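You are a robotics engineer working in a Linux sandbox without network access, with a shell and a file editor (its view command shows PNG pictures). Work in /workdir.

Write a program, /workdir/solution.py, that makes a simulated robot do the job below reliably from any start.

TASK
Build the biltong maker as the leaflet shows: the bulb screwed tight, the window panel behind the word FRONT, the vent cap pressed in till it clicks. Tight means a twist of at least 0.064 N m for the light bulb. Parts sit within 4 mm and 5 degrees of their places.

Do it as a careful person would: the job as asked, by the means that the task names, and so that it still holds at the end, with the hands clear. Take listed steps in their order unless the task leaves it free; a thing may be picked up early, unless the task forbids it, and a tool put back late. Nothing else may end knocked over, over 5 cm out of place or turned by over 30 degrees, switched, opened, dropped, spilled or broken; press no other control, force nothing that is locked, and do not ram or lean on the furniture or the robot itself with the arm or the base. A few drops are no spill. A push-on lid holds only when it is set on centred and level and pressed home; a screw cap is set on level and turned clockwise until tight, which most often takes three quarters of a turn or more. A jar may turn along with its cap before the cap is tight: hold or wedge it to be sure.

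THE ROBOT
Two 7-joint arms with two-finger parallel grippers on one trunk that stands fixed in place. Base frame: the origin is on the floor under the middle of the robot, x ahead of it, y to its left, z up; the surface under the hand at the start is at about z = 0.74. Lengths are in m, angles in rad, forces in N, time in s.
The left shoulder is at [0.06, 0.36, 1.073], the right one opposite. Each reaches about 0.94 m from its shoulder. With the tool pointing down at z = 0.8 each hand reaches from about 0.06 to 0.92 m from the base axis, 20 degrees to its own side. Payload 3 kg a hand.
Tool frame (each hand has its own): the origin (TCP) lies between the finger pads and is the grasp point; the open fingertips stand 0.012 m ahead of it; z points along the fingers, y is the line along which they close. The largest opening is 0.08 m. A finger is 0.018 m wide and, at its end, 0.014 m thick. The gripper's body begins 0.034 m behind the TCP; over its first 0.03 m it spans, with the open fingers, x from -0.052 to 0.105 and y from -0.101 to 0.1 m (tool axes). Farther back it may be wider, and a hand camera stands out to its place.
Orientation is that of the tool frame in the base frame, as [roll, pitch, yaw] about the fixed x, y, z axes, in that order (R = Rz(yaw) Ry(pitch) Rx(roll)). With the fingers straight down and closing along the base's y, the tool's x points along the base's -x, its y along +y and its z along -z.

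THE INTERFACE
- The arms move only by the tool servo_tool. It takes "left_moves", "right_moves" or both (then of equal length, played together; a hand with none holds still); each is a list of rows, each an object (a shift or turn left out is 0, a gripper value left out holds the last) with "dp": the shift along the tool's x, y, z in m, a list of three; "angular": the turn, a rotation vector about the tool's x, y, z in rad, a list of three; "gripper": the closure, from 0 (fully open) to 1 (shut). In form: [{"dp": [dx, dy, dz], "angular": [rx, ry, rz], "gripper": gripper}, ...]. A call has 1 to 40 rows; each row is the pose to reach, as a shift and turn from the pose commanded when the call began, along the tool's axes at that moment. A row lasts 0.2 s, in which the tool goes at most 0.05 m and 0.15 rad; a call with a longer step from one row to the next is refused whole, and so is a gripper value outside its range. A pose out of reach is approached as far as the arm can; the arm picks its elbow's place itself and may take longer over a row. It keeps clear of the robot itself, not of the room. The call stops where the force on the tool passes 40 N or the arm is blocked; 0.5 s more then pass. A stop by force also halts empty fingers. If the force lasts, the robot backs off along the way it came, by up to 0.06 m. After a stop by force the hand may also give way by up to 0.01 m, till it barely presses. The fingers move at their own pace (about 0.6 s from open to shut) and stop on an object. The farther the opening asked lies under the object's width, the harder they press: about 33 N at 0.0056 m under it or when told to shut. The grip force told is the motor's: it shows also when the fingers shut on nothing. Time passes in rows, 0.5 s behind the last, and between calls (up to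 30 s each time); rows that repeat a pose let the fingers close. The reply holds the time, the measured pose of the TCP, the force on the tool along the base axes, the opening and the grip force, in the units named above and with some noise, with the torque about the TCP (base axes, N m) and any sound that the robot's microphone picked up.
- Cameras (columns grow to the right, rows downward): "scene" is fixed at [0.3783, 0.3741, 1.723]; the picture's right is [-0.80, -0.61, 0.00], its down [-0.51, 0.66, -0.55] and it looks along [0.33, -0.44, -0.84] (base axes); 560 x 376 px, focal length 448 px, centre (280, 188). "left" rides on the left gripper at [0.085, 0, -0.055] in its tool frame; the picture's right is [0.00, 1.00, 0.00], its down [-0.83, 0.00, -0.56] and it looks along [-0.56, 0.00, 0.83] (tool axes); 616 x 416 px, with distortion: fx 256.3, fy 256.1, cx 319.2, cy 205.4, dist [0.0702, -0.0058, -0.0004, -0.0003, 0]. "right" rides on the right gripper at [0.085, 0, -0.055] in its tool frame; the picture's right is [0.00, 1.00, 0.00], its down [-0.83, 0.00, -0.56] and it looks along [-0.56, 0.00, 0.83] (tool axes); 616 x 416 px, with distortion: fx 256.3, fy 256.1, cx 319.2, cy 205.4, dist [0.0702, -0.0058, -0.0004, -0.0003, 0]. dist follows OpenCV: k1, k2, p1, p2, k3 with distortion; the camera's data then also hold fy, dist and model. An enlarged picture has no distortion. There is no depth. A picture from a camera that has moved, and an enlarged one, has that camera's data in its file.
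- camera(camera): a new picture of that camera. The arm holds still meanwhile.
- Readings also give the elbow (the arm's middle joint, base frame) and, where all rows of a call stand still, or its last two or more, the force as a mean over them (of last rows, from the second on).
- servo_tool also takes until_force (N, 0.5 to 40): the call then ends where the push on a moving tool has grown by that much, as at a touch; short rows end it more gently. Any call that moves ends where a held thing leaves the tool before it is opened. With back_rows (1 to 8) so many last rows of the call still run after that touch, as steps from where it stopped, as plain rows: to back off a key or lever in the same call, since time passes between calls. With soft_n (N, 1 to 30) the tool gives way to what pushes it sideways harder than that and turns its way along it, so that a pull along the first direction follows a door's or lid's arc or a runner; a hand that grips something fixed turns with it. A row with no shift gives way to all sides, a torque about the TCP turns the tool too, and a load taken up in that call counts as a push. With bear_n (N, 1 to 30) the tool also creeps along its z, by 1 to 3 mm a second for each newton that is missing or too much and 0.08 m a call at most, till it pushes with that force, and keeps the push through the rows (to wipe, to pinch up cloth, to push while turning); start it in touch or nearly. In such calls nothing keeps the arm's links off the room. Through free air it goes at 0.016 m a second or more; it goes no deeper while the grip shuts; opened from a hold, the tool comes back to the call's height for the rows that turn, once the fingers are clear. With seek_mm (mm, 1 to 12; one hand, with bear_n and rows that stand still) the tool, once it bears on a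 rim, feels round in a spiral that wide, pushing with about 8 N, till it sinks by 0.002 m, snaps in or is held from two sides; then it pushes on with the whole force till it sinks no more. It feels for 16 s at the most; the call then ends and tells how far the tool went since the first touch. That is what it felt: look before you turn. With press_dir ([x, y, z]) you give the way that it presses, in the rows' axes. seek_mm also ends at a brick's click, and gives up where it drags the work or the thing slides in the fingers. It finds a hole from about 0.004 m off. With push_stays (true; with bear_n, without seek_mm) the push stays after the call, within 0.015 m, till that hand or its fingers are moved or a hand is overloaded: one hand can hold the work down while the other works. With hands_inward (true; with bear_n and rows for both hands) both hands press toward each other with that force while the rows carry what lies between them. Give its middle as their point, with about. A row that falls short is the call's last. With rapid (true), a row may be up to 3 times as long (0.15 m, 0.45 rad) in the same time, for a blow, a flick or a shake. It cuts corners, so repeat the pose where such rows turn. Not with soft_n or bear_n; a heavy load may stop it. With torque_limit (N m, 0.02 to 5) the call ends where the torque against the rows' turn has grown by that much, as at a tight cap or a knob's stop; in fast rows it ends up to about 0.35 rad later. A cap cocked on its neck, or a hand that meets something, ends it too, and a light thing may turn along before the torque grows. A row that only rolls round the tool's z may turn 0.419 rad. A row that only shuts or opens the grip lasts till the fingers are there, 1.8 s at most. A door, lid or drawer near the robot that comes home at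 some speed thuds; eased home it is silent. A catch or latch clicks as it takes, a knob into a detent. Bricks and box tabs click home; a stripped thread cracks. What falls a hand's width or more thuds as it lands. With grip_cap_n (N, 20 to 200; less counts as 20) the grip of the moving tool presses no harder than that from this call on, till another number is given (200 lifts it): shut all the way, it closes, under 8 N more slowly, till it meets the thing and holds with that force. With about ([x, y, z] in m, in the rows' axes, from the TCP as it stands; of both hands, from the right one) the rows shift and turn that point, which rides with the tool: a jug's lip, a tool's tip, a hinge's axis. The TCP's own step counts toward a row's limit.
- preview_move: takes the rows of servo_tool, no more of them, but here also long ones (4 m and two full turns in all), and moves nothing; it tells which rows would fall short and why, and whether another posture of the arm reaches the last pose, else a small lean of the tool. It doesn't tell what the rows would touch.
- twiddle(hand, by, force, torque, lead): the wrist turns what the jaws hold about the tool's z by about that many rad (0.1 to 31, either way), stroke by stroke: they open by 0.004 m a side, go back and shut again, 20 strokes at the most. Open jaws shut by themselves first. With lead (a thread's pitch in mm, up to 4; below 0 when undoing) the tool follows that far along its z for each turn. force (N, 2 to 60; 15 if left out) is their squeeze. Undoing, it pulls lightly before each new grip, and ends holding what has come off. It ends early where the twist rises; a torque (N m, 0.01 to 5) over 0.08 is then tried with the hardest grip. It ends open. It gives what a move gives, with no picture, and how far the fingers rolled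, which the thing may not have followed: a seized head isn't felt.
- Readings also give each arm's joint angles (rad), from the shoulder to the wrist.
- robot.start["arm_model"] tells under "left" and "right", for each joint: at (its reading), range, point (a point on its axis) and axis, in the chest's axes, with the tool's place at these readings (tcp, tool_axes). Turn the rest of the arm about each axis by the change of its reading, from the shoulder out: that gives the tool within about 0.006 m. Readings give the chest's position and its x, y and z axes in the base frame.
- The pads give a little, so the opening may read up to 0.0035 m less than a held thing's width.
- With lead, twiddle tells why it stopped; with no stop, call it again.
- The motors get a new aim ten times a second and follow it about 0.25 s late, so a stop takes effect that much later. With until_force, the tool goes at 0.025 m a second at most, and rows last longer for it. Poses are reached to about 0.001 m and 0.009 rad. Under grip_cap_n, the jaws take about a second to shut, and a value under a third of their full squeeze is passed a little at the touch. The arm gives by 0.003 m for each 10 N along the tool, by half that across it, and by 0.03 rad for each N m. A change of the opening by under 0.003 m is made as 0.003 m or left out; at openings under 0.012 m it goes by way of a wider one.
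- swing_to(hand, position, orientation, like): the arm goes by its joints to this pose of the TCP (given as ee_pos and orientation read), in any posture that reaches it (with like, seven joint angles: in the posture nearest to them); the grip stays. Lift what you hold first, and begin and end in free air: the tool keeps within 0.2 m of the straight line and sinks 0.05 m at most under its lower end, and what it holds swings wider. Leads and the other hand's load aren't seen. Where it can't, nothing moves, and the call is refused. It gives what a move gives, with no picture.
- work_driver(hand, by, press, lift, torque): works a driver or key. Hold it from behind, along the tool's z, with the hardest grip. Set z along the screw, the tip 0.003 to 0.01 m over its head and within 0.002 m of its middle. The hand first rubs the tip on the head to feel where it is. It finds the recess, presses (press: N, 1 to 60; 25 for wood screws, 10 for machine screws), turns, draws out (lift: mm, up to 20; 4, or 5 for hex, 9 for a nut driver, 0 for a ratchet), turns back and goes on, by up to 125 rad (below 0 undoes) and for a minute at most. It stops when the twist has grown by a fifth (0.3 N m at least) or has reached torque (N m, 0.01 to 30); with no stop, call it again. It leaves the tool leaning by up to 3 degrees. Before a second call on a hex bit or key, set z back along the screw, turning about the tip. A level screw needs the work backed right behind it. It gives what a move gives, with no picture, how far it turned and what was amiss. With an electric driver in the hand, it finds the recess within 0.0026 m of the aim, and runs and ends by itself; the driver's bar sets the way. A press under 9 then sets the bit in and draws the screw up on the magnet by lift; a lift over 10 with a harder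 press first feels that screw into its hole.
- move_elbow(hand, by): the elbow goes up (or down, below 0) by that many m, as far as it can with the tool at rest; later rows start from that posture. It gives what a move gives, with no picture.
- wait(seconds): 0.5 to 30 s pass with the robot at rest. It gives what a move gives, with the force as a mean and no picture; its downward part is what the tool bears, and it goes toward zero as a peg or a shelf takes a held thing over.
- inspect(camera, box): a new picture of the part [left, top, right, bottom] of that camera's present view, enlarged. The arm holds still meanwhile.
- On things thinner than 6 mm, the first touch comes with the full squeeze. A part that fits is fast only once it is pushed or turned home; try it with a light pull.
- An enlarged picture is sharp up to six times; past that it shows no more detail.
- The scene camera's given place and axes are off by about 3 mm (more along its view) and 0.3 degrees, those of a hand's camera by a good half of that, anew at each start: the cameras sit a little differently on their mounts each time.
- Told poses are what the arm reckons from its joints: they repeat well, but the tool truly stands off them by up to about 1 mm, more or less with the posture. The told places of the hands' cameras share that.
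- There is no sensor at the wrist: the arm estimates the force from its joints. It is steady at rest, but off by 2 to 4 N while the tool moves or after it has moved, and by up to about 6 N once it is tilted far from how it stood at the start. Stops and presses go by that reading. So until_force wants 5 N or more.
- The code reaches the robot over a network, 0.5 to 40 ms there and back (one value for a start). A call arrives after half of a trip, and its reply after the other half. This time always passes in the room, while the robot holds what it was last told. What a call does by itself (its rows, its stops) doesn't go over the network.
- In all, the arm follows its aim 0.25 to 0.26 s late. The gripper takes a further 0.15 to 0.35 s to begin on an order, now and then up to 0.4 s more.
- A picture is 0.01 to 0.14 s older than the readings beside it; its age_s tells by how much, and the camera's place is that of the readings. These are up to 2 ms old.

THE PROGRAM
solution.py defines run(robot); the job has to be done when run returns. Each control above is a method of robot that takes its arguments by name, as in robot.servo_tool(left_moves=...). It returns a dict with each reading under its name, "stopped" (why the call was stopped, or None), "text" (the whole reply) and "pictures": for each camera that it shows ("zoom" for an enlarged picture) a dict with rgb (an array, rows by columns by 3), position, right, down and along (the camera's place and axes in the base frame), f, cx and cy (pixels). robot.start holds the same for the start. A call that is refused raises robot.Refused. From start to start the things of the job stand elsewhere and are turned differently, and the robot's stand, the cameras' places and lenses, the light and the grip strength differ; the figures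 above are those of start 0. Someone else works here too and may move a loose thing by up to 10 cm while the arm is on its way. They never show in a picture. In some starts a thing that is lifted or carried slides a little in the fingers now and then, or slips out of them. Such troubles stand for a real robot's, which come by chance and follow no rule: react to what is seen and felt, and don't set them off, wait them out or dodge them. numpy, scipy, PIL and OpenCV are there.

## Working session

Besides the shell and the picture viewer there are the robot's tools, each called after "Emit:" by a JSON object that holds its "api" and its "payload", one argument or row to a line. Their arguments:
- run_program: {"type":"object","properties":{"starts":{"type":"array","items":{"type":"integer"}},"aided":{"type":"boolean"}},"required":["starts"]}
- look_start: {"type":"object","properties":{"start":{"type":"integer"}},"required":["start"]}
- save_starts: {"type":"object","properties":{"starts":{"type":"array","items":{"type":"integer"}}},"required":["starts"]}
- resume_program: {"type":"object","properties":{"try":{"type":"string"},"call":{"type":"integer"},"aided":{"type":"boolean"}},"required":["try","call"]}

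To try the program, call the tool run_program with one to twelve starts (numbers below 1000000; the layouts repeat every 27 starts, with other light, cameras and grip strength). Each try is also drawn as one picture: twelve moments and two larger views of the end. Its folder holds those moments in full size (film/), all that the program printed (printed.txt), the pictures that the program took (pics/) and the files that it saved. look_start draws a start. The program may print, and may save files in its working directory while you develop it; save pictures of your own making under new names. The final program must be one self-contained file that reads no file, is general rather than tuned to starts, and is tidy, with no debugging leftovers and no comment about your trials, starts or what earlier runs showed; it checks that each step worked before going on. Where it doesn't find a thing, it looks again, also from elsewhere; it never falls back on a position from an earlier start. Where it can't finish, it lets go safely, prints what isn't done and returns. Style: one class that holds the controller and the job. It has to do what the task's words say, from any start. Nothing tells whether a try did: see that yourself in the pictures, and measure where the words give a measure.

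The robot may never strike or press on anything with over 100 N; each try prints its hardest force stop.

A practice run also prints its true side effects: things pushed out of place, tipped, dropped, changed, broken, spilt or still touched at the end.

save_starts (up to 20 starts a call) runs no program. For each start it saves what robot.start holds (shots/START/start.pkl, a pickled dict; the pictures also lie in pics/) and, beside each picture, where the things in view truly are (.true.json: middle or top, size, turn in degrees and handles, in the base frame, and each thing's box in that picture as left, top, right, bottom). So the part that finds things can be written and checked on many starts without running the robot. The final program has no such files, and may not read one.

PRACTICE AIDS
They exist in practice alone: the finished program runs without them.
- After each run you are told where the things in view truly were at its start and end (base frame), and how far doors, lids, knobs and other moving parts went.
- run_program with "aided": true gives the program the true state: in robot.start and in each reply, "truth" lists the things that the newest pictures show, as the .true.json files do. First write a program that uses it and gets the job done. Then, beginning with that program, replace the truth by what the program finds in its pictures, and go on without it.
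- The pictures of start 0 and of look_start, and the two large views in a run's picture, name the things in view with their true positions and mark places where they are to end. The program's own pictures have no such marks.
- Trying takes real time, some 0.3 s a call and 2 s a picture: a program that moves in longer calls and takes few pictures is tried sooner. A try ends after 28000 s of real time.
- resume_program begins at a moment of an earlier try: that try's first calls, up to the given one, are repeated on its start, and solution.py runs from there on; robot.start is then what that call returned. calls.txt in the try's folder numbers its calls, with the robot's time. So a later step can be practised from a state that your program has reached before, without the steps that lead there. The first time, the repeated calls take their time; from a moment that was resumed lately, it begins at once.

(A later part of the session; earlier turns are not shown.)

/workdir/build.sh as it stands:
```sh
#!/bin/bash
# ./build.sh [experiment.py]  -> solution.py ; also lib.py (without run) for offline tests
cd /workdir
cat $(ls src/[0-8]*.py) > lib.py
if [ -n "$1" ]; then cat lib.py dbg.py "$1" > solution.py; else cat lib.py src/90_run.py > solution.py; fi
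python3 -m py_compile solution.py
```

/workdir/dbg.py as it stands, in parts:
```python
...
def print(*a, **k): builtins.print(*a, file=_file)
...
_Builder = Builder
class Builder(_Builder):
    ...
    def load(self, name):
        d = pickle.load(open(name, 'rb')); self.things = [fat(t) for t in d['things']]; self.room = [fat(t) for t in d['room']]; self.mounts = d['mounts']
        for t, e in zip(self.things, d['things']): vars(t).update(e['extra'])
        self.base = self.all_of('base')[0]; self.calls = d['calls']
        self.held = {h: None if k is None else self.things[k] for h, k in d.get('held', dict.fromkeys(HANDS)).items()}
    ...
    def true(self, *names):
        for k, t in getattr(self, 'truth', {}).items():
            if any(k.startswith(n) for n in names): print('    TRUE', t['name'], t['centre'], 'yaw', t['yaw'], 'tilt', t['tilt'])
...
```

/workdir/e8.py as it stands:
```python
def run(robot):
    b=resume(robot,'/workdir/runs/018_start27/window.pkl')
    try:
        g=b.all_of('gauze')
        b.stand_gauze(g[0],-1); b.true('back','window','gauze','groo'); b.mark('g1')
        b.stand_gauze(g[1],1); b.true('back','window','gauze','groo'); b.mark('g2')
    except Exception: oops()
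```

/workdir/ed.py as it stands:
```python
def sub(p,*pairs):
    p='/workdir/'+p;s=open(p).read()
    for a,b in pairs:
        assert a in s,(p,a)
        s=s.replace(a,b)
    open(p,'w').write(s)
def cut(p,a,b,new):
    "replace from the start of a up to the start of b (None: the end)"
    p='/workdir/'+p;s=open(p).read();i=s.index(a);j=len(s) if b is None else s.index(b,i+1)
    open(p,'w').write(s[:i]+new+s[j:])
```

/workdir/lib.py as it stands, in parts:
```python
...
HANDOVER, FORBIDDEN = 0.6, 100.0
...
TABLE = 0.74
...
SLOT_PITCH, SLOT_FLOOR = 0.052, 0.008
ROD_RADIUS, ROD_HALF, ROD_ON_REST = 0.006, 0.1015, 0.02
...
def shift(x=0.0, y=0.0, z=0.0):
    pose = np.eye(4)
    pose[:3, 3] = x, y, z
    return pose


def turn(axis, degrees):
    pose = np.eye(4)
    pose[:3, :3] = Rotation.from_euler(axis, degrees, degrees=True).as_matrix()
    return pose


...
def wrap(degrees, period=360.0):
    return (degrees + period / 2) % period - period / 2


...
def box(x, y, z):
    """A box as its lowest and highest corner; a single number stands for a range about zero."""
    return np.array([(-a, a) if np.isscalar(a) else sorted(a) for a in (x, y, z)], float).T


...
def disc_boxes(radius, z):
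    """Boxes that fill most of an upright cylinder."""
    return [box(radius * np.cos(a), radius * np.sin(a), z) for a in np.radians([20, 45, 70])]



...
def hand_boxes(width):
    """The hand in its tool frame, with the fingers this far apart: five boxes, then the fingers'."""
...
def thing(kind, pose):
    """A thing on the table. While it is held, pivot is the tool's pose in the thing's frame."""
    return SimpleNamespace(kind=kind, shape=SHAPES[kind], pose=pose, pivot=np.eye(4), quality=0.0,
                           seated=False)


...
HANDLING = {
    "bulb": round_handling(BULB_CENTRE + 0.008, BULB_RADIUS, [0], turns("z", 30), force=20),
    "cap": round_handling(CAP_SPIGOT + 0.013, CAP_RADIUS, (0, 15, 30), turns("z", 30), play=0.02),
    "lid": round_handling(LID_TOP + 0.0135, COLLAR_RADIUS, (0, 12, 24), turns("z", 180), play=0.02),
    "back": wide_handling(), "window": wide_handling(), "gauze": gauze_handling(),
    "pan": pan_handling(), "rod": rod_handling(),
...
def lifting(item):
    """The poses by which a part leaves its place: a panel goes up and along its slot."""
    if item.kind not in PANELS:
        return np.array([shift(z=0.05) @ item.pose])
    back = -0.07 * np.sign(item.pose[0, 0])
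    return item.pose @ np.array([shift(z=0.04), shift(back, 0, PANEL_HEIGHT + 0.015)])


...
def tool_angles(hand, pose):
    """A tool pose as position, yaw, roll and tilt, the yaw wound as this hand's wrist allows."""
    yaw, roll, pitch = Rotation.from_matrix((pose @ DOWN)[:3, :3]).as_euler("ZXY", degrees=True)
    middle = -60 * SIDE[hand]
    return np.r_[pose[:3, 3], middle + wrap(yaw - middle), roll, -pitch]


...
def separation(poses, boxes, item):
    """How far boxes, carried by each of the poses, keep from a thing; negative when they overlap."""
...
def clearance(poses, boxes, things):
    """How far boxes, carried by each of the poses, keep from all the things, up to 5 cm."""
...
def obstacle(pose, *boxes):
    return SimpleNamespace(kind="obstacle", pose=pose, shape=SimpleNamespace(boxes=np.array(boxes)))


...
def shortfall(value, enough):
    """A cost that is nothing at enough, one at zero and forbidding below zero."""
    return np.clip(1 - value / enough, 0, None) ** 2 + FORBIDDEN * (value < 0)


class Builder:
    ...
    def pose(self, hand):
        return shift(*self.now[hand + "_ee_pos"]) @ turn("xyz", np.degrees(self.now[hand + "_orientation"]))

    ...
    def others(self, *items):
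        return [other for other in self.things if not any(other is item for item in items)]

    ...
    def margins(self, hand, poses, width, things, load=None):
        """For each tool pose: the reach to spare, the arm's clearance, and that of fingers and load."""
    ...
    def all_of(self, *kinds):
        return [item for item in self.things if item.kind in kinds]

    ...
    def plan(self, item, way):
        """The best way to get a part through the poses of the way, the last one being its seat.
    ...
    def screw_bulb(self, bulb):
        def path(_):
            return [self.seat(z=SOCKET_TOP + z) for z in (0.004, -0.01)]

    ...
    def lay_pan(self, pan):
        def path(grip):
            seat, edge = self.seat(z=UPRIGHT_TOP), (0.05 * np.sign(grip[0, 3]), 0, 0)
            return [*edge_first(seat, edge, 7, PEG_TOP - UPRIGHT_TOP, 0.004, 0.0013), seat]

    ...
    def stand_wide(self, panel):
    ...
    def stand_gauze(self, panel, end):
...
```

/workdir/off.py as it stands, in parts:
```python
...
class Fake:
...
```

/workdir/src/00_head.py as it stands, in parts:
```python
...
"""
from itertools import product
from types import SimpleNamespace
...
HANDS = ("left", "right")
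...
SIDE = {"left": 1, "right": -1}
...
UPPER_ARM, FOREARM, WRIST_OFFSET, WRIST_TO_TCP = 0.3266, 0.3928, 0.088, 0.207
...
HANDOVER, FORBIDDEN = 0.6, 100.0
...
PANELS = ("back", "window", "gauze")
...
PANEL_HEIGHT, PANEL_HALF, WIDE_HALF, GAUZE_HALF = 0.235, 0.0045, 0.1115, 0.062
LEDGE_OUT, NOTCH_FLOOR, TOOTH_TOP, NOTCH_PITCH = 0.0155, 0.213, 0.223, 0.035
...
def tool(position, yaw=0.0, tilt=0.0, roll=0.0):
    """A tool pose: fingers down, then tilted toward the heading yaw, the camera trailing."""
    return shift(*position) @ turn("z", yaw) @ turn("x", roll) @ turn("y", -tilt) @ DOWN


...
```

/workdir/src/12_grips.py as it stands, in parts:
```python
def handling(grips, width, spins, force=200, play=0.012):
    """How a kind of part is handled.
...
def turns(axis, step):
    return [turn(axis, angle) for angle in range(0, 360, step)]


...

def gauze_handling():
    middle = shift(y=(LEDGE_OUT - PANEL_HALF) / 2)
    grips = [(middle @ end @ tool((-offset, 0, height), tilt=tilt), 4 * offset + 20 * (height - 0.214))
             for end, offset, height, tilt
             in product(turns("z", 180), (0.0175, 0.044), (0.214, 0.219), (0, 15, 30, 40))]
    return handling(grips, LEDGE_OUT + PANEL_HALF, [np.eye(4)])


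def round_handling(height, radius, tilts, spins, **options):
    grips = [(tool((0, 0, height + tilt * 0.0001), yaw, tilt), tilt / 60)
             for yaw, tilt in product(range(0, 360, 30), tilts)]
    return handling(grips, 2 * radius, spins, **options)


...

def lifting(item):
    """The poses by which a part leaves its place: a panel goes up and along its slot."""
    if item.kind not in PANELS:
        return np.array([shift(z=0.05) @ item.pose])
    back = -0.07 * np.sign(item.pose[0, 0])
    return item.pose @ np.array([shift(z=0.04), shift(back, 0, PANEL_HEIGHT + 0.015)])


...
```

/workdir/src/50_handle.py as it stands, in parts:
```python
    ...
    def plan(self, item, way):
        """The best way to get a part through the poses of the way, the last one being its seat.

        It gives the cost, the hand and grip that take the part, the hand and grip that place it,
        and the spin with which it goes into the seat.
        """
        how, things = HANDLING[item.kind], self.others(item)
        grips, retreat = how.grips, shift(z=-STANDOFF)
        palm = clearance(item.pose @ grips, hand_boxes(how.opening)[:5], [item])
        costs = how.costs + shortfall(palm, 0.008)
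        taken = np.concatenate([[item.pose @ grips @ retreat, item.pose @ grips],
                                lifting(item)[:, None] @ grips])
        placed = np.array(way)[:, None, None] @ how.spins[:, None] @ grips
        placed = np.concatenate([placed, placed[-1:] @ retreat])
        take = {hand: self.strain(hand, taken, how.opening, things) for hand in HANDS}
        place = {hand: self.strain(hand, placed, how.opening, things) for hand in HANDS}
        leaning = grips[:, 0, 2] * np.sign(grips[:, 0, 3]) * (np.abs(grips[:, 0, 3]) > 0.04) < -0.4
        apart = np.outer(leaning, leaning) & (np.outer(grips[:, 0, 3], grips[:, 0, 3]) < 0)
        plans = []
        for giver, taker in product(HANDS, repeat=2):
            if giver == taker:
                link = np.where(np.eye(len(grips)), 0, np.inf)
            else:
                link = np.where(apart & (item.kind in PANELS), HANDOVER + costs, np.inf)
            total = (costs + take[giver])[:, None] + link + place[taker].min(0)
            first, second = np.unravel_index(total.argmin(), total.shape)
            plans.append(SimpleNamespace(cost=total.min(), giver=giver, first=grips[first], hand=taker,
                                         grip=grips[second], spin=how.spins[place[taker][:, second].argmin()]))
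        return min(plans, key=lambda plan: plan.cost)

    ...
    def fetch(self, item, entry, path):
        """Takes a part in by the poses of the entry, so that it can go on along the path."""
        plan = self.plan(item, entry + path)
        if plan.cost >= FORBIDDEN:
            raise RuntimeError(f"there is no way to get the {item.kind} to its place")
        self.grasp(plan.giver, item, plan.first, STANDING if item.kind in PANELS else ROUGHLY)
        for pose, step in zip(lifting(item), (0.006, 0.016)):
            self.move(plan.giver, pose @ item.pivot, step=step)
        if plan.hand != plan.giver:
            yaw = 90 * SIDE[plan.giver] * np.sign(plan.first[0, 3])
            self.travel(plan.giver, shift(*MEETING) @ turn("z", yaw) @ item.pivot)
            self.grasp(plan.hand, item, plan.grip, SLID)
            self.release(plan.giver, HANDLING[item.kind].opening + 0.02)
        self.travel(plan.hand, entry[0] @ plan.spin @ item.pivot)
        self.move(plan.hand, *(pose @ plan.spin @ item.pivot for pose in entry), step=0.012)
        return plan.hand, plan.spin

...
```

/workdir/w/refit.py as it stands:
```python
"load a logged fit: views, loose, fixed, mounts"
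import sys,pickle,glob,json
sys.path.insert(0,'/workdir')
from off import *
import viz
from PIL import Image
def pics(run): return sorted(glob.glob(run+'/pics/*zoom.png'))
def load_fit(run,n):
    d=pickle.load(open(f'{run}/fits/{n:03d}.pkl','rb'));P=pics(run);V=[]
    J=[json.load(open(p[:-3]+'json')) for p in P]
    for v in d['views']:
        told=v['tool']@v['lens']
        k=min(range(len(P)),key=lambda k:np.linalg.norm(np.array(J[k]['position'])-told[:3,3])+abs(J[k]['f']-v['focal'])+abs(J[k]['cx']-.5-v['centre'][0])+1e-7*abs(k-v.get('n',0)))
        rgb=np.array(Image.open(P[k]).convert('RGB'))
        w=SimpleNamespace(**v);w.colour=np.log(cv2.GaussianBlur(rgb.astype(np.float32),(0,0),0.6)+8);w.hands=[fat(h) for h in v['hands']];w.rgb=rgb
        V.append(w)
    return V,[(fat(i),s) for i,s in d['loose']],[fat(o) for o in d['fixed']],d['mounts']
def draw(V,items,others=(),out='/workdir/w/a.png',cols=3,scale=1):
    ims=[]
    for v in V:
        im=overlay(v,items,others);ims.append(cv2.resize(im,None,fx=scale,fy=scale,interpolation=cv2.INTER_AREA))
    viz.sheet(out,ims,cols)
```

Emit:
{"api": "resume_program", "payload": {
  "try": "018_start27",
  "call": 115,
  "aided": true
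}}

```text
start 27: the program ran to its end; ended at 335 s after 0 calls; force stops 0; side effects: none; picture: runs/019_start27/film.png
truly, at the start (base frame, m): back panel middle [0.799, 0.269, 0.866], turned -7.0 degrees; window panel middle [0.787, 0.166, 0.866], turned -7.0 degrees; gauze panel middle [0.794, 0.223, 0.865], turned -7.0 degrees; gauze panel middle [0.782, 0.12, 0.865], turned -7.0 degrees; drip pan middle [0.536, -0.468, 0.749], turned -83.0 degrees; hanging rod middle [0.489, -0.103, 0.76], turned -97.0 degrees; hanging rod middle [0.523, -0.107, 0.76], turned -97.0 degrees; hanging rod middle [0.558, -0.112, 0.76], turned -97.0 degrees; vented lid middle [0.708, -0.428, 0.758], turned -87.0 degrees; light bulb middle [0.594, 0.094, 0.78], turned -79.0 degrees; vent cap middle [0.551, -0.305, 0.752], turned -87.0 degrees; bulb stand middle [0.594, 0.094, 0.752], turned -79.0 degrees; panel holder middle [0.79, 0.188, 0.758], turned -97.0 degrees; grooved base middle [0.695, -0.12, 0.804], turned -90.0 degrees; rod rest middle [0.523, -0.107, 0.75], turned -97.0 degrees
truly, at the end (base frame, m): back panel middle [0.762, -0.119, 0.869], turned -90.0 degrees; window panel middle [0.624, -0.12, 0.87], turned -90.0 degrees; gauze panel middle [0.794, 0.223, 0.865], turned -7.0 degrees; gauze panel middle [0.782, 0.12, 0.865], turned -7.0 degrees; drip pan middle [0.696, -0.119, 0.867], turned -90.0 degrees; hanging rod middle [0.489, -0.103, 0.76], turned -97.0 degrees; hanging rod middle [0.523, -0.107, 0.76], turned -97.0 degrees; hanging rod middle [0.558, -0.112, 0.76], turned -97.0 degrees; vented lid middle [0.708, -0.428, 0.758], turned -87.0 degrees; light bulb middle [0.694, -0.12, 0.815], turned -71.0 degrees;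 vent cap middle [0.551, -0.305, 0.752], turned -87.0 degrees; grooved base middle [0.694, -0.12, 0.804], turned -90.0 degrees; rod rest middle [0.523, -0.107, 0.75], turned -97.0 degrees; bulb stand middle [0.594, 0.094, 0.752], turned -79.0 degrees; leaflet middle [0.981, -0.335, 0.873], turned -96.0 degrees; panel holder middle [0.79, 0.188, 0.758], turned -97.0 degrees
RuntimeError: there is no way to get the gauze to its place
```

```bash
cd /workdir && cat $(ls -d runs/* | tail -1)/log.txt | cut -c1-220
```

```text
PLAN gauze cost 101.56 right [-18, 6, 219, 0, 0, 30] spin 0 cpu 0.2
Traceback (most recent call last):
  File "solution.py", line 1394, in run
    b.stand_gauze(g[0],-1); b.true('back','window','gauze','groo'); b.mark('g1')
    ~~~~~~~~~~~~~^^^^^^^^^
  File "solution.py", line 1299, in stand_gauze
    hand = self.install(panel, entry, path, anchors, [(60, 50), (0, 25)], (0, 0.001, 0))
  File "solution.py", line 1220, in install
    hand, spin = self.fetch(item, entry, path(np.eye(4)))
                 ~~~~~~~~~~^^^^^^^^^^^^^^^^^^^^^^^^^^^^^^
  File "solution.py", line 1174, in fetch
    raise RuntimeError(f"there is no way to get the {item.kind} to its place")
RuntimeError: there is no way to get the gauze to its place
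```

```bash
cd /workdir && cat > w/dry.py <<'E'
"plans all steps on the true layouts, moving nothing"
from refit import *
MISS={1:(.745,.03),10:(.795,-.12),11:(.795,.03),12:(.745,-.02),22:(.695,.03),24:(.695,-.12)}
def world(s,cls=None):
    T={}
    for f in glob.glob(f'/workdir/shots/{s}/pics/*.true.json'):
        for t in json.load(open(f))['things']: T[(t['name'],tuple(t['centre']))]=t
    g=lambda n:sorted([t for k,t in T.items() if k[0]==n],key=lambda t:t['centre'][1])
    st=pickle.load(open(f'/workdir/shots/{s}/start.pkl','rb'));b=(cls or Builder)(Fake(st));b.calls=0
    P=lambda t,z,dy=90:shift(*t['centre'][:2],z)@turn('z',wrap(t['yaw']+dy,180))
    bx,by=MISS.get(s) or g('grooved base')[0]['centre'][:2]
    b.base=thing('base',shift(bx,by,TABLE));b.things=[b.base]
    for n,k,z in(('vented lid','lid',0),('drip pan','pan',0),('light bulb','bulb',.004),('vent cap','cap',0)):
        b.things.append(thing(k,P(g(n)[0],TABLE+z)))
    rest=P(g('rod rest')[0],TABLE) if g('rod rest') else shift(bx-.168,by,TABLE)
    b.things.append(thing('rest',rest));rods=[thing('rod',P(t,t['centre'][2])) for t in g('hanging rod')]
    for x in(0,-.035,.035):
        p=rest@shift(x,0,ROD_ON_REST)
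        if len(rods)<3 and all(np.linalg.norm(r.pose[:3,3]-p[:3,3])>.01 for r in rods): rods.append(thing('rod',p))
    b.things+=rods
    H=P(g('back panel')[0],TABLE,0)@shift(0,-0.078-0.0035,0);h=thing('holder',H);b.things.append(h)
    for i,k in enumerate(('gauze','window','gauze','back')): b.things.append(thing(k,H@shift(0,SLOT_PITCH*(i-1.5),SLOT_FLOOR)@turn('x',-1.7)))
    b.room.append(obstacle(np.eye(4),box((-1,2),(by+.645,2),(0,2)),*[box((bx+.18+l,2),(by-.5,by),(0,TABLE+z)) for l,z in((0,.1),(.02,.2),(.04,.28))]))
    b.room.append(obstacle(b.all_of('bulb')[0].pose,*disc_boxes(0.02,(-0.004,0.02))))
    return b
class Done(Exception): pass
class Dry(Builder):
    verbose=False
    def install(self,item,entry,path,*a):
        way=entry+path(np.eye(4));p=_Builder.plan(self,item,way);self.last=p
        if self.verbose or p.cost>=FORBIDDEN:
            how=HANDLING[item.kind];oth=self.others(item)
            for nm,h,Ps in(('take',p.giver,np.array([item.pose@p.first,*(lifting(item)@p.first)])),('put',p.hand,np.array(way)@p.spin@p.grip)):
                m=self.margins(h,Ps,how.opening,oth);print('   ',item.kind,nm,h,[np.round(x*1e3).astype(int).tolist() for x in m])
            print('    palm',clearance((item.pose@p.first)[None],hand_boxes(how.opening)[:5],[item]),np.round(tool_angles('right',p.first),3),np.round(tool_angles('right',p.grip),3))
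        item.pose=way[-1]@p.spin;item.seated=True
        raise Done
def dry(s,steps,verbose=False,prep=None):
    b=world(s,Dry);b.verbose=verbose;out=[]
    if prep: prep(b)
    for name,f in steps(b):
        try: f()
        except Done: pass
        p=b.last;out.append(f"{name} {p.giver[0]}{p.hand[0] if p.hand!=p.giver else ' '}{p.cost:4.1f}")
    print(f'{s:2d}',np.round(b.base.pose[:2,3],3),' | '.join(out))
def steps(b):
    A=lambda k,i=0:b.all_of(k)[i]
    L=[('bulb',lambda:b.screw_bulb(A('bulb'))),('pan',lambda:b.lay_pan(A('pan'))),('back',lambda:b.stand_wide(A('back'))),('win',lambda:b.stand_wide(A('window'))),
       ('gR',lambda:b.stand_gauze(A('gauze'),-1)),('gL',lambda:b.stand_gauze(A('gauze',1),1))]
    return L
if __name__=='__main__':
    for s in map(int,sys.argv[1:]): dry(s,steps,len(sys.argv)==2)
E
cd w; python3 dry.py 0 | tail -8
```

```text
Traceback (most recent call last):
  File "/workdir/w/dry.py", line 52, in <module>
    for s in map(int,sys.argv[1:]): dry(s,steps,len(sys.argv)==2)
                                    ~~~^^^^^^^^^^^^^^^^^^^^^^^^^^
  File "/workdir/w/dry.py", line 42, in dry
    try: f()
         ~^^
  File "/workdir/w/dry.py", line 48, in <lambda>
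    L=[('bulb',lambda:b.screw_bulb(A('bulb'))),('pan',lambda:b.lay_pan(A('pan'))),('back',lambda:b.stand_wide(A('back'))),('win',lambda:b.stand_wide(A('window'))),
                      ~~~~~~~~~~~~^^^^^^^^^^^
  File "sol", line 1249, in screw_bulb
  File "/workdir/w/dry.py", line 30, in install
    way=entry+path(np.eye(4));p=_Builder.plan(self,item,way);self.last=p
                                ^^^^^^^^
NameError: name '_Builder' is not defined. Did you mean: 'Builder'?
```

```bash
cd /workdir/w; sed -i 's/_Builder.plan/Builder.__mro__[1].plan/' dry.py; python3 dry.py 0 | tail -7
```

```text
    gauze take right [[17, 13, -4], [1, 41, 50], [50, 50, 50]]
    gauze put right [[63, 57, 57, 57, 57, 65, 62, 58, 58, 57], [50, 37, 35, 35, 35, 34, 24, 16, 15, 13], [45, 37, 36, 36, 36, 35, 30, 23, 22, 21]]
    palm [0.00444486] [-0.018  0.006  0.219  0.     0.    30.   ] [-0.018  0.006  0.219  0.     0.    30.   ]
    gauze take left [[72, 65, 53], [50, 50, 50], [50, 50, 50]]
    gauze put left [[75, 80, 73, 73, 73, 41, 43, 45, 45, 45], [50, 46, 44, 44, 44, 42, 32, 27, 27, 27], [37, 35, 35, 35, 35, 35, 35, 35, 35, 35]]
    palm [0.013] [-0.018  0.006  0.214  0.     0.    -0.   ] [-0.018  0.006  0.214  0.     0.    -0.   ]
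 0 [ 0.695 -0.12 ] bulb r  0.0 | pan r  0.0 | back l  0.6 | win l  0.1 | gR r 101.6 | gL l  0.1
```

```bash
cd /workdir && git init -q 2>/dev/null; mv src/12_grips.py src/17_grips.py; python3 - <<'E'
from ed import *
cut('src/17_grips.py','def gauze_handling','def round_handling','''def gauze_handling():
    """A gauze panel is held over one of the teeth on its ledge."""
    middle = shift(y=(LEDGE_OUT - PANEL_HALF) / 2)
    grips = [(middle @ end @ tool((-offset, 0, height), tilt=tilt),
              4 * abs(offset) + 20 * (height - 0.214) + tilt / 500)
             for end, offset, height, tilt
             in product(turns("z", 180), (-0.0175, 0.0175, 0.045), (0.214, 0.219), range(0, 61, 15))]
    return handling(grips, LEDGE_OUT + PANEL_HALF, [np.eye(4)])


''')
sub('src/17_grips.py',('''def lifting(item):''','''@cache
def pair_costs(kind):
    """For each two grips on a kind of part, the cost of one hand passing it to the other."""
    how = HANDLING[kind]
    if kind not in PANELS:
        return np.full((len(how.grips),) * 2, np.inf)
    boxes = np.array([*hand_boxes(how.opening + 0.02), box(0.068, 0.068, (-0.3, -0.125))])
    gaps = np.array([separation(how.grips, boxes, obstacle(grip, *boxes)) for grip in how.grips])
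    return HANDOVER + how.costs + shortfall(gaps - 0.012, 0.015)


def lifting(item):'''))
sub('src/00_head.py',('from itertools','from functools import cache\nfrom itertools'))
cut('src/50_handle.py','        leaning = grips','            total = ','''        plans = []
        for giver, taker in product(HANDS, repeat=2):
            link = np.where(np.eye(len(grips)), 0, np.inf) if giver == taker else pair_costs(item.kind)
''')
sub('src/50_handle.py',("            yaw = 90 * SIDE[plan.giver] * np.sign(plan.first[0, 3])\n",
"""            apart = (plan.first - plan.grip) @ (0, 0, -WRIST_TO_TCP, 1)
            yaw = 90 * SIDE[plan.giver] * np.sign(apart[0])
"""))
E
./build.sh e8.py; cd w; time python3 dry.py $(seq 0 26) | grep -v '^   '
```

```text
 0 [ 0.695 -0.12 ] bulb r  0.0 | pan r  0.0 | back l  0.6 | win l  0.1 | gR lr 1.4 | gL l  0.1
 1 [0.745 0.03 ] bulb l  0.0 | pan r  0.0 | back l  0.7 | win l  0.0 | gR l  0.7 | gL l  0.1
 2 [ 0.695 -0.12 ] bulb r  0.0 | pan r  0.0 | back l  0.4 | win l  0.0 | gR r  1.2 | gL l  0.1
 3 [ 0.695 -0.12 ] bulb r  0.0 | pan r  0.0 | back r  0.4 | win l  0.0 | gR r  0.3 | gL l  0.1
 4 [ 0.695 -0.07 ] bulb r  0.0 | pan r  0.0 | back r  0.4 | win l  0.0 | gR r  0.3 | gL l  0.1
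 5 [ 0.695 -0.12 ] bulb r  0.0 | pan r  0.0 | back r  0.4 | win l  0.0 | gR r  0.3 | gL l  0.1
 6 [0.795 0.03 ] bulb l 101.1 | pan r  0.4 | back l 102.4 | win l  0.1 | gR l 102.4 | gL l  0.3
 7 [ 0.795 -0.07 ] bulb r  0.5 | pan r  0.0 | back lr102.4 | win l  0.2 | gR lr 2.3 | gL lr 1.5
 8 [ 0.695 -0.02 ] bulb l  0.0 | pan r  0.0 | back l  0.2 | win l  0.0 | gR l  0.7 | gL l  0.1
 9 [ 0.795 -0.07 ] bulb r  0.5 | pan r  0.0 | back lr102.3 | win l  0.2 | gR lr 1.8 | gL l  0.9
10 [ 0.795 -0.12 ] bulb r  0.1 | pan r  0.0 | back lr102.3 | win l  0.4 | gR r  1.3 | gL lr 1.2
11 [0.795 0.03 ] bulb l 101.1 | pan r  0.4 | back l 102.3 | win l  0.1 | gR l 102.4 | gL l  0.2
12 [ 0.745 -0.02 ] bulb r  0.0 | pan r  0.0 | back l  0.6 | win l  0.1 | gR lr 1.2 | gL l  0.1
13 [ 0.745 -0.07 ] bulb r  0.0 | pan r  0.0 | back lr 1.0 | win l  0.1 | gR lr 1.5 | gL l  0.7
14 [ 0.695 -0.02 ] bulb l  0.0 | pan r  0.0 | back l  0.2 | win l  0.0 | gR l  0.7 | gL l  0.1
15 [ 0.795 -0.12 ] bulb r  0.1 | pan r  0.0 | back r 101.7 | win l  0.4 | gR lr 1.4 | gL lr 1.0
16 [ 0.745 -0.02 ] bulb r  0.0 | pan r  0.0 | back l  0.6 | win l  0.0 | gR lr 1.4 | gL l  0.1
17 [0.695 0.03 ] bulb l  0.0 | pan r  0.0 | back l  0.1 | win l  0.0 | gR l  0.3 | gL l  0.1
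18 [ 0.745 -0.07 ] bulb r  0.0 | pan r  0.0 | back r  0.6 | win l  0.1 | gR lr 1.2 | gL l  0.1
19 [ 0.695 -0.02 ] bulb l  0.0 | pan r  0.0 | back l  0.2 | win l  0.0 | gR l  0.7 | gL l  0.1
20 [ 0.695 -0.02 ] bulb l  0.0 | pan r  0.0 | back l  0.2 | win l  0.0 | gR l  0.7 | gL l  0.1
21 [ 0.745 -0.02 ] bulb r  0.0 | pan r  0.0 | back l  1.0 | win l  0.1 | gR lr 1.4 | gL l  0.1
22 [0.695 0.03 ] bulb l  0.0 | pan r  0.0 | back l  0.1 | win l  0.0 | gR l  0.3 | gL l  0.1
23 [ 0.745 -0.02 ] bulb r  0.0 | pan r  0.0 | back lr 1.0 | win l  0.0 | gR lr 1.5 | gL l  0.1
24 [ 0.695 -0.12 ] bulb r  0.0 | pan r  0.0 | back r  0.4 | win l  0.0 | gR r  0.3 | gL l  0.1
25 [ 0.745 -0.02 ] bulb r  0.0 | pan r  0.0 | back r  1.0 | win l  0.0 | gR r  1.4 | gL l  0.1
26 [ 0.745 -0.12 ] bulb r  0.0 | pan r  0.0 | back lr 1.0 | win l  0.1 | gR lr 1.2 | gL lr 1.1
real	0m18.501s
user	0m17.883s
sys	0m0.783s
```

```bash
cd /workdir && ls && wc -l src/* dbg.py e8.py && cat build.sh && cat e8.py && cat dbg.py
```

```text
__pycache__
build.sh
dbg.py
devlib.py
e1.py
e2.py
e3.py
e4.py
e5.py
e6.py
e7.py
e8.py
e9.py
ed.py
geo.py
lib.py
mk.sh
off.py
pics
runs
sheet.py
shots
solution.py
src
start0
viz.py
w
  151 src/00_head.py
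  180 src/10_shapes.py
  109 src/15_arm.py
   95 src/17_grips.py
  259 src/20_vision.py
  140 src/30_motion.py
  184 src/40_look.py
  129 src/50_handle.py
   63 src/60_job.py
    1 src/90_run.py
   89 dbg.py
    7 e8.py
 1407 total
#!/bin/bash
# ./build.sh [experiment.py]  -> solution.py ; also lib.py (without run) for offline tests
cd /workdir
cat $(ls src/[0-8]*.py) > lib.py
if [ -n "$1" ]; then cat lib.py dbg.py "$1" > solution.py; else cat lib.py src/90_run.py > solution.py; fi
python3 -m py_compile solution.py
def run(robot):
    b=resume(robot,'/workdir/runs/018_start27/window.pkl')
    try:
        g=b.all_of('gauze')
        b.stand_gauze(g[0],-1); b.true('back','window','gauze','groo'); b.mark('g1')
        b.stand_gauze(g[1],1); b.true('back','window','gauze','groo'); b.mark('g2')
    except Exception: oops()


# ---- development only ----
import pickle, os, time, traceback
import builtins, sys
_file = open('log.txt', 'w', buffering=1)
def print(*a, **k): builtins.print(*a, file=_file)
def say(*a): builtins.print(*a); print(*a)
def oops():
    print(traceback.format_exc()); builtins.print(traceback.format_exc().strip().split('\n')[-1])
np.set_printoptions(suppress=True, linewidth=200)
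_log = {'n': 0, 'pics': 0}
def show(it):
    e = Rotation.from_matrix(it.pose[:3, :3]).as_euler('ZYX', degrees=True)
    return f"{it.kind} {np.round(it.pose[:3,3],4)} ypr {np.round(e,2)} q {it.quality:.2f}"
def mm(T):
    v = untwist(T); return f"{np.round(v[:3]*1e3,1)}mm {np.round(np.degrees(v[3:]),2)}deg"
def overlay(view, items, others):
    im = np.clip(np.exp(view.colour) - 8, 0, 255).astype('u1'); eye = view.camera[:3, 3]
    for k, it in enumerate(items):
        lines = apply(it.pose, lines_of(it, eye))
        if not len(lines): continue
        hid = hidden(eye, lines.mean(1), [*items, *others, *view.hands]) | (apply(inverse(view.camera), lines.mean(1))[:, 2] < 0.03)
        a = lines[:, 0] * .7 + lines[:, 1] * .3; b = lines[:, 0] * .3 + lines[:, 1] * .7
        for p, q in zip(project(view, a)[~hid], project(view, b)[~hid]):
            f = lambda x: tuple(np.clip(np.round(x * 16), -1e6, 1e6).astype(int).tolist())
            cv2.line(im, f(p), f(q), [(255,0,0),(0,255,0),(255,0,255),(255,255,0),(0,255,255)][k % 5], 1, cv2.LINE_AA, 4)
    return im
def slim(it):
    return dict(kind=it.kind, pose=it.pose.copy(), pivot=getattr(it, 'pivot', None), boxes=it.shape.boxes if it.kind == 'obstacle' else None)
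def fat(d):
    if d['kind'] == 'obstacle': return obstacle(d['pose'], *d['boxes'])
    it = thing(d['kind'], d['pose'].copy()); it.pivot = d['pivot'].copy(); return it
_Builder = Builder
class Builder(_Builder):
    def call(self, name, **a):
        r = super().call(name, **a); self.calls = getattr(self, 'calls', 0) + 1
        extra = [l for l in r['text'].split('\n') if l.strip() and not l.startswith(('t:', 'left_', 'right_', 'chest', 'left joints', 'right joints', 'stopped in'))]
        if name != 'inspect' and (r['stopped'] or extra):
            h = a.get('hand') or ('left' if 'left_moves' in a else 'right')
            print(f'   [{self.calls}] {name} {h}: STOP={str(r["stopped"])[:75]} F={r[h+"_contact_force"]} w={r[h+"_width"]}', extra)
        for t in r.get('truth', []): self.__dict__.setdefault('truth', {})[t['name'] + (str(np.round(t['centre'], 2)) if 0 else '') + str(sum(u['name'] == t['name'] for u in r['truth'][:r['truth'].index(t)]))] = t
        return r
    def look(self, hand, points=None):
        v = super().look(hand, points); _log['pics'] += 1; v.n = _log['pics']; return v
    def travel(self, hand, goal):
        t = time.process_time(); super().travel(hand, goal)
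        print(f'  [{self.calls}] t={self.now["t"]:.0f} travel {hand} {np.round(tool_angles(hand, goal), 2)}')
    def route(self, hand, goal, things):
        r = super().route(hand, goal, things)
        if r[1] > 0: print('   route lack', hand, round(r[1], 4), np.round(tool_angles(hand, self.pose(hand)), 2), '->', np.round(tool_angles(hand, goal), 2))
        return r
    def refit(self, views, *loose, **k):
        _log['n'] += 1; n = _log['n']; items = [i for i, _ in loose]; before = [i.pose.copy() for i in items]
        os.makedirs('fits', exist_ok=True)
        pickle.dump(dict(views=[{**{a: b for a, b in vars(v).items() if a not in ('colour', 'free', 'hands')}, 'hands': [slim(h) for h in v.hands]} for v in views],
                         loose=[(slim(i), s) for i, s in loose], fixed=[slim(o) for o in self.others(*items)], mounts=dict(self.mounts)), open(f'fits/{n:03d}.pkl', 'wb'))
        ok = super().refit(views, *loose, **k)
        for i, b in zip(items, before): print(f'  [{self.calls}] fit{n} {show(i)} moved {mm(inverse(b) @ i.pose)}')
        ims = [overlay(v, items, self.others(*items)) for v in views[-3:]]; h = min(i.shape[0] for i in ims)
        cv2.imwrite(f'fits/{n:03d}.jpg', np.hstack([i[:h] for i in ims])[..., ::-1], [1, 88])
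        return ok
    def dump(self, name='state.pkl'):
        pickle.dump(dict(things=[{**slim(t), 'extra': {k: v for k, v in vars(t).items() if k not in ('shape', 'pose', 'pivot', 'kind')}} for t in self.things], room=[slim(t) for t in self.room], mounts=self.mounts,
                         start={k: v for k, v in self.now.items() if k != 'pictures'}, calls=self.calls, lenses=self.lenses,
                         held={h: next((k for k, t in enumerate(self.things) if t is i), None) for h, i in self.held.items()}), open(name, 'wb'))
    def load(self, name):
        d = pickle.load(open(name, 'rb')); self.things = [fat(t) for t in d['things']]; self.room = [fat(t) for t in d['room']]; self.mounts = d['mounts']
        for t, e in zip(self.things, d['things']): vars(t).update(e['extra'])
        self.base = self.all_of('base')[0]; self.calls = d['calls']
        self.held = {h: None if k is None else self.things[k] for h, k in d.get('held', dict.fromkeys(HANDS)).items()}
    def plan(self, item, way):
        t = time.process_time(); p = super().plan(item, way)
        g = lambda G: np.round(np.r_[G[:3, 3] * 1e3, tool_angles('right', G)[3:]]).astype(int).tolist()
        print(f'PLAN {item.kind} cost {p.cost:.2f} {p.giver} {g(p.first)}' + (f' -> {p.hand} {g(p.grip)}' if p.hand != p.giver else ''), 'spin', round(heading(p.spin)), f'cpu {time.process_time()-t:.1f}')
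        return p
    def insert(self, hand, poses):
        r = super().insert(hand, poses); print(f'  [{self.calls}] insert -> {r}', mm(inverse(poses[-1]) @ self.held[hand].pose)); return r
    def true(self, *names):
        for k, t in getattr(self, 'truth', {}).items():
            if any(k.startswith(n) for n in names): print('    TRUE', t['name'], t['centre'], 'yaw', t['yaw'], 'tilt', t['tilt'])
    def mark(self, name):
        self.dump(name + '.pkl'); print(f'==== {name} call {self.calls} t={self.now["t"]:.0f}')
def resume(robot, path):
    d = pickle.load(open(path, 'rb')); first = pickle.load(open('/workdir/shots/0/start.pkl', 'rb'))
    class R:
        start = {**d['start'], **robot.start, 'pictures': d.get('lenses', first['pictures'])}
        def __getattr__(s, k): return getattr(robot, k)
    b = Builder(R()); b.load(path); return b
```

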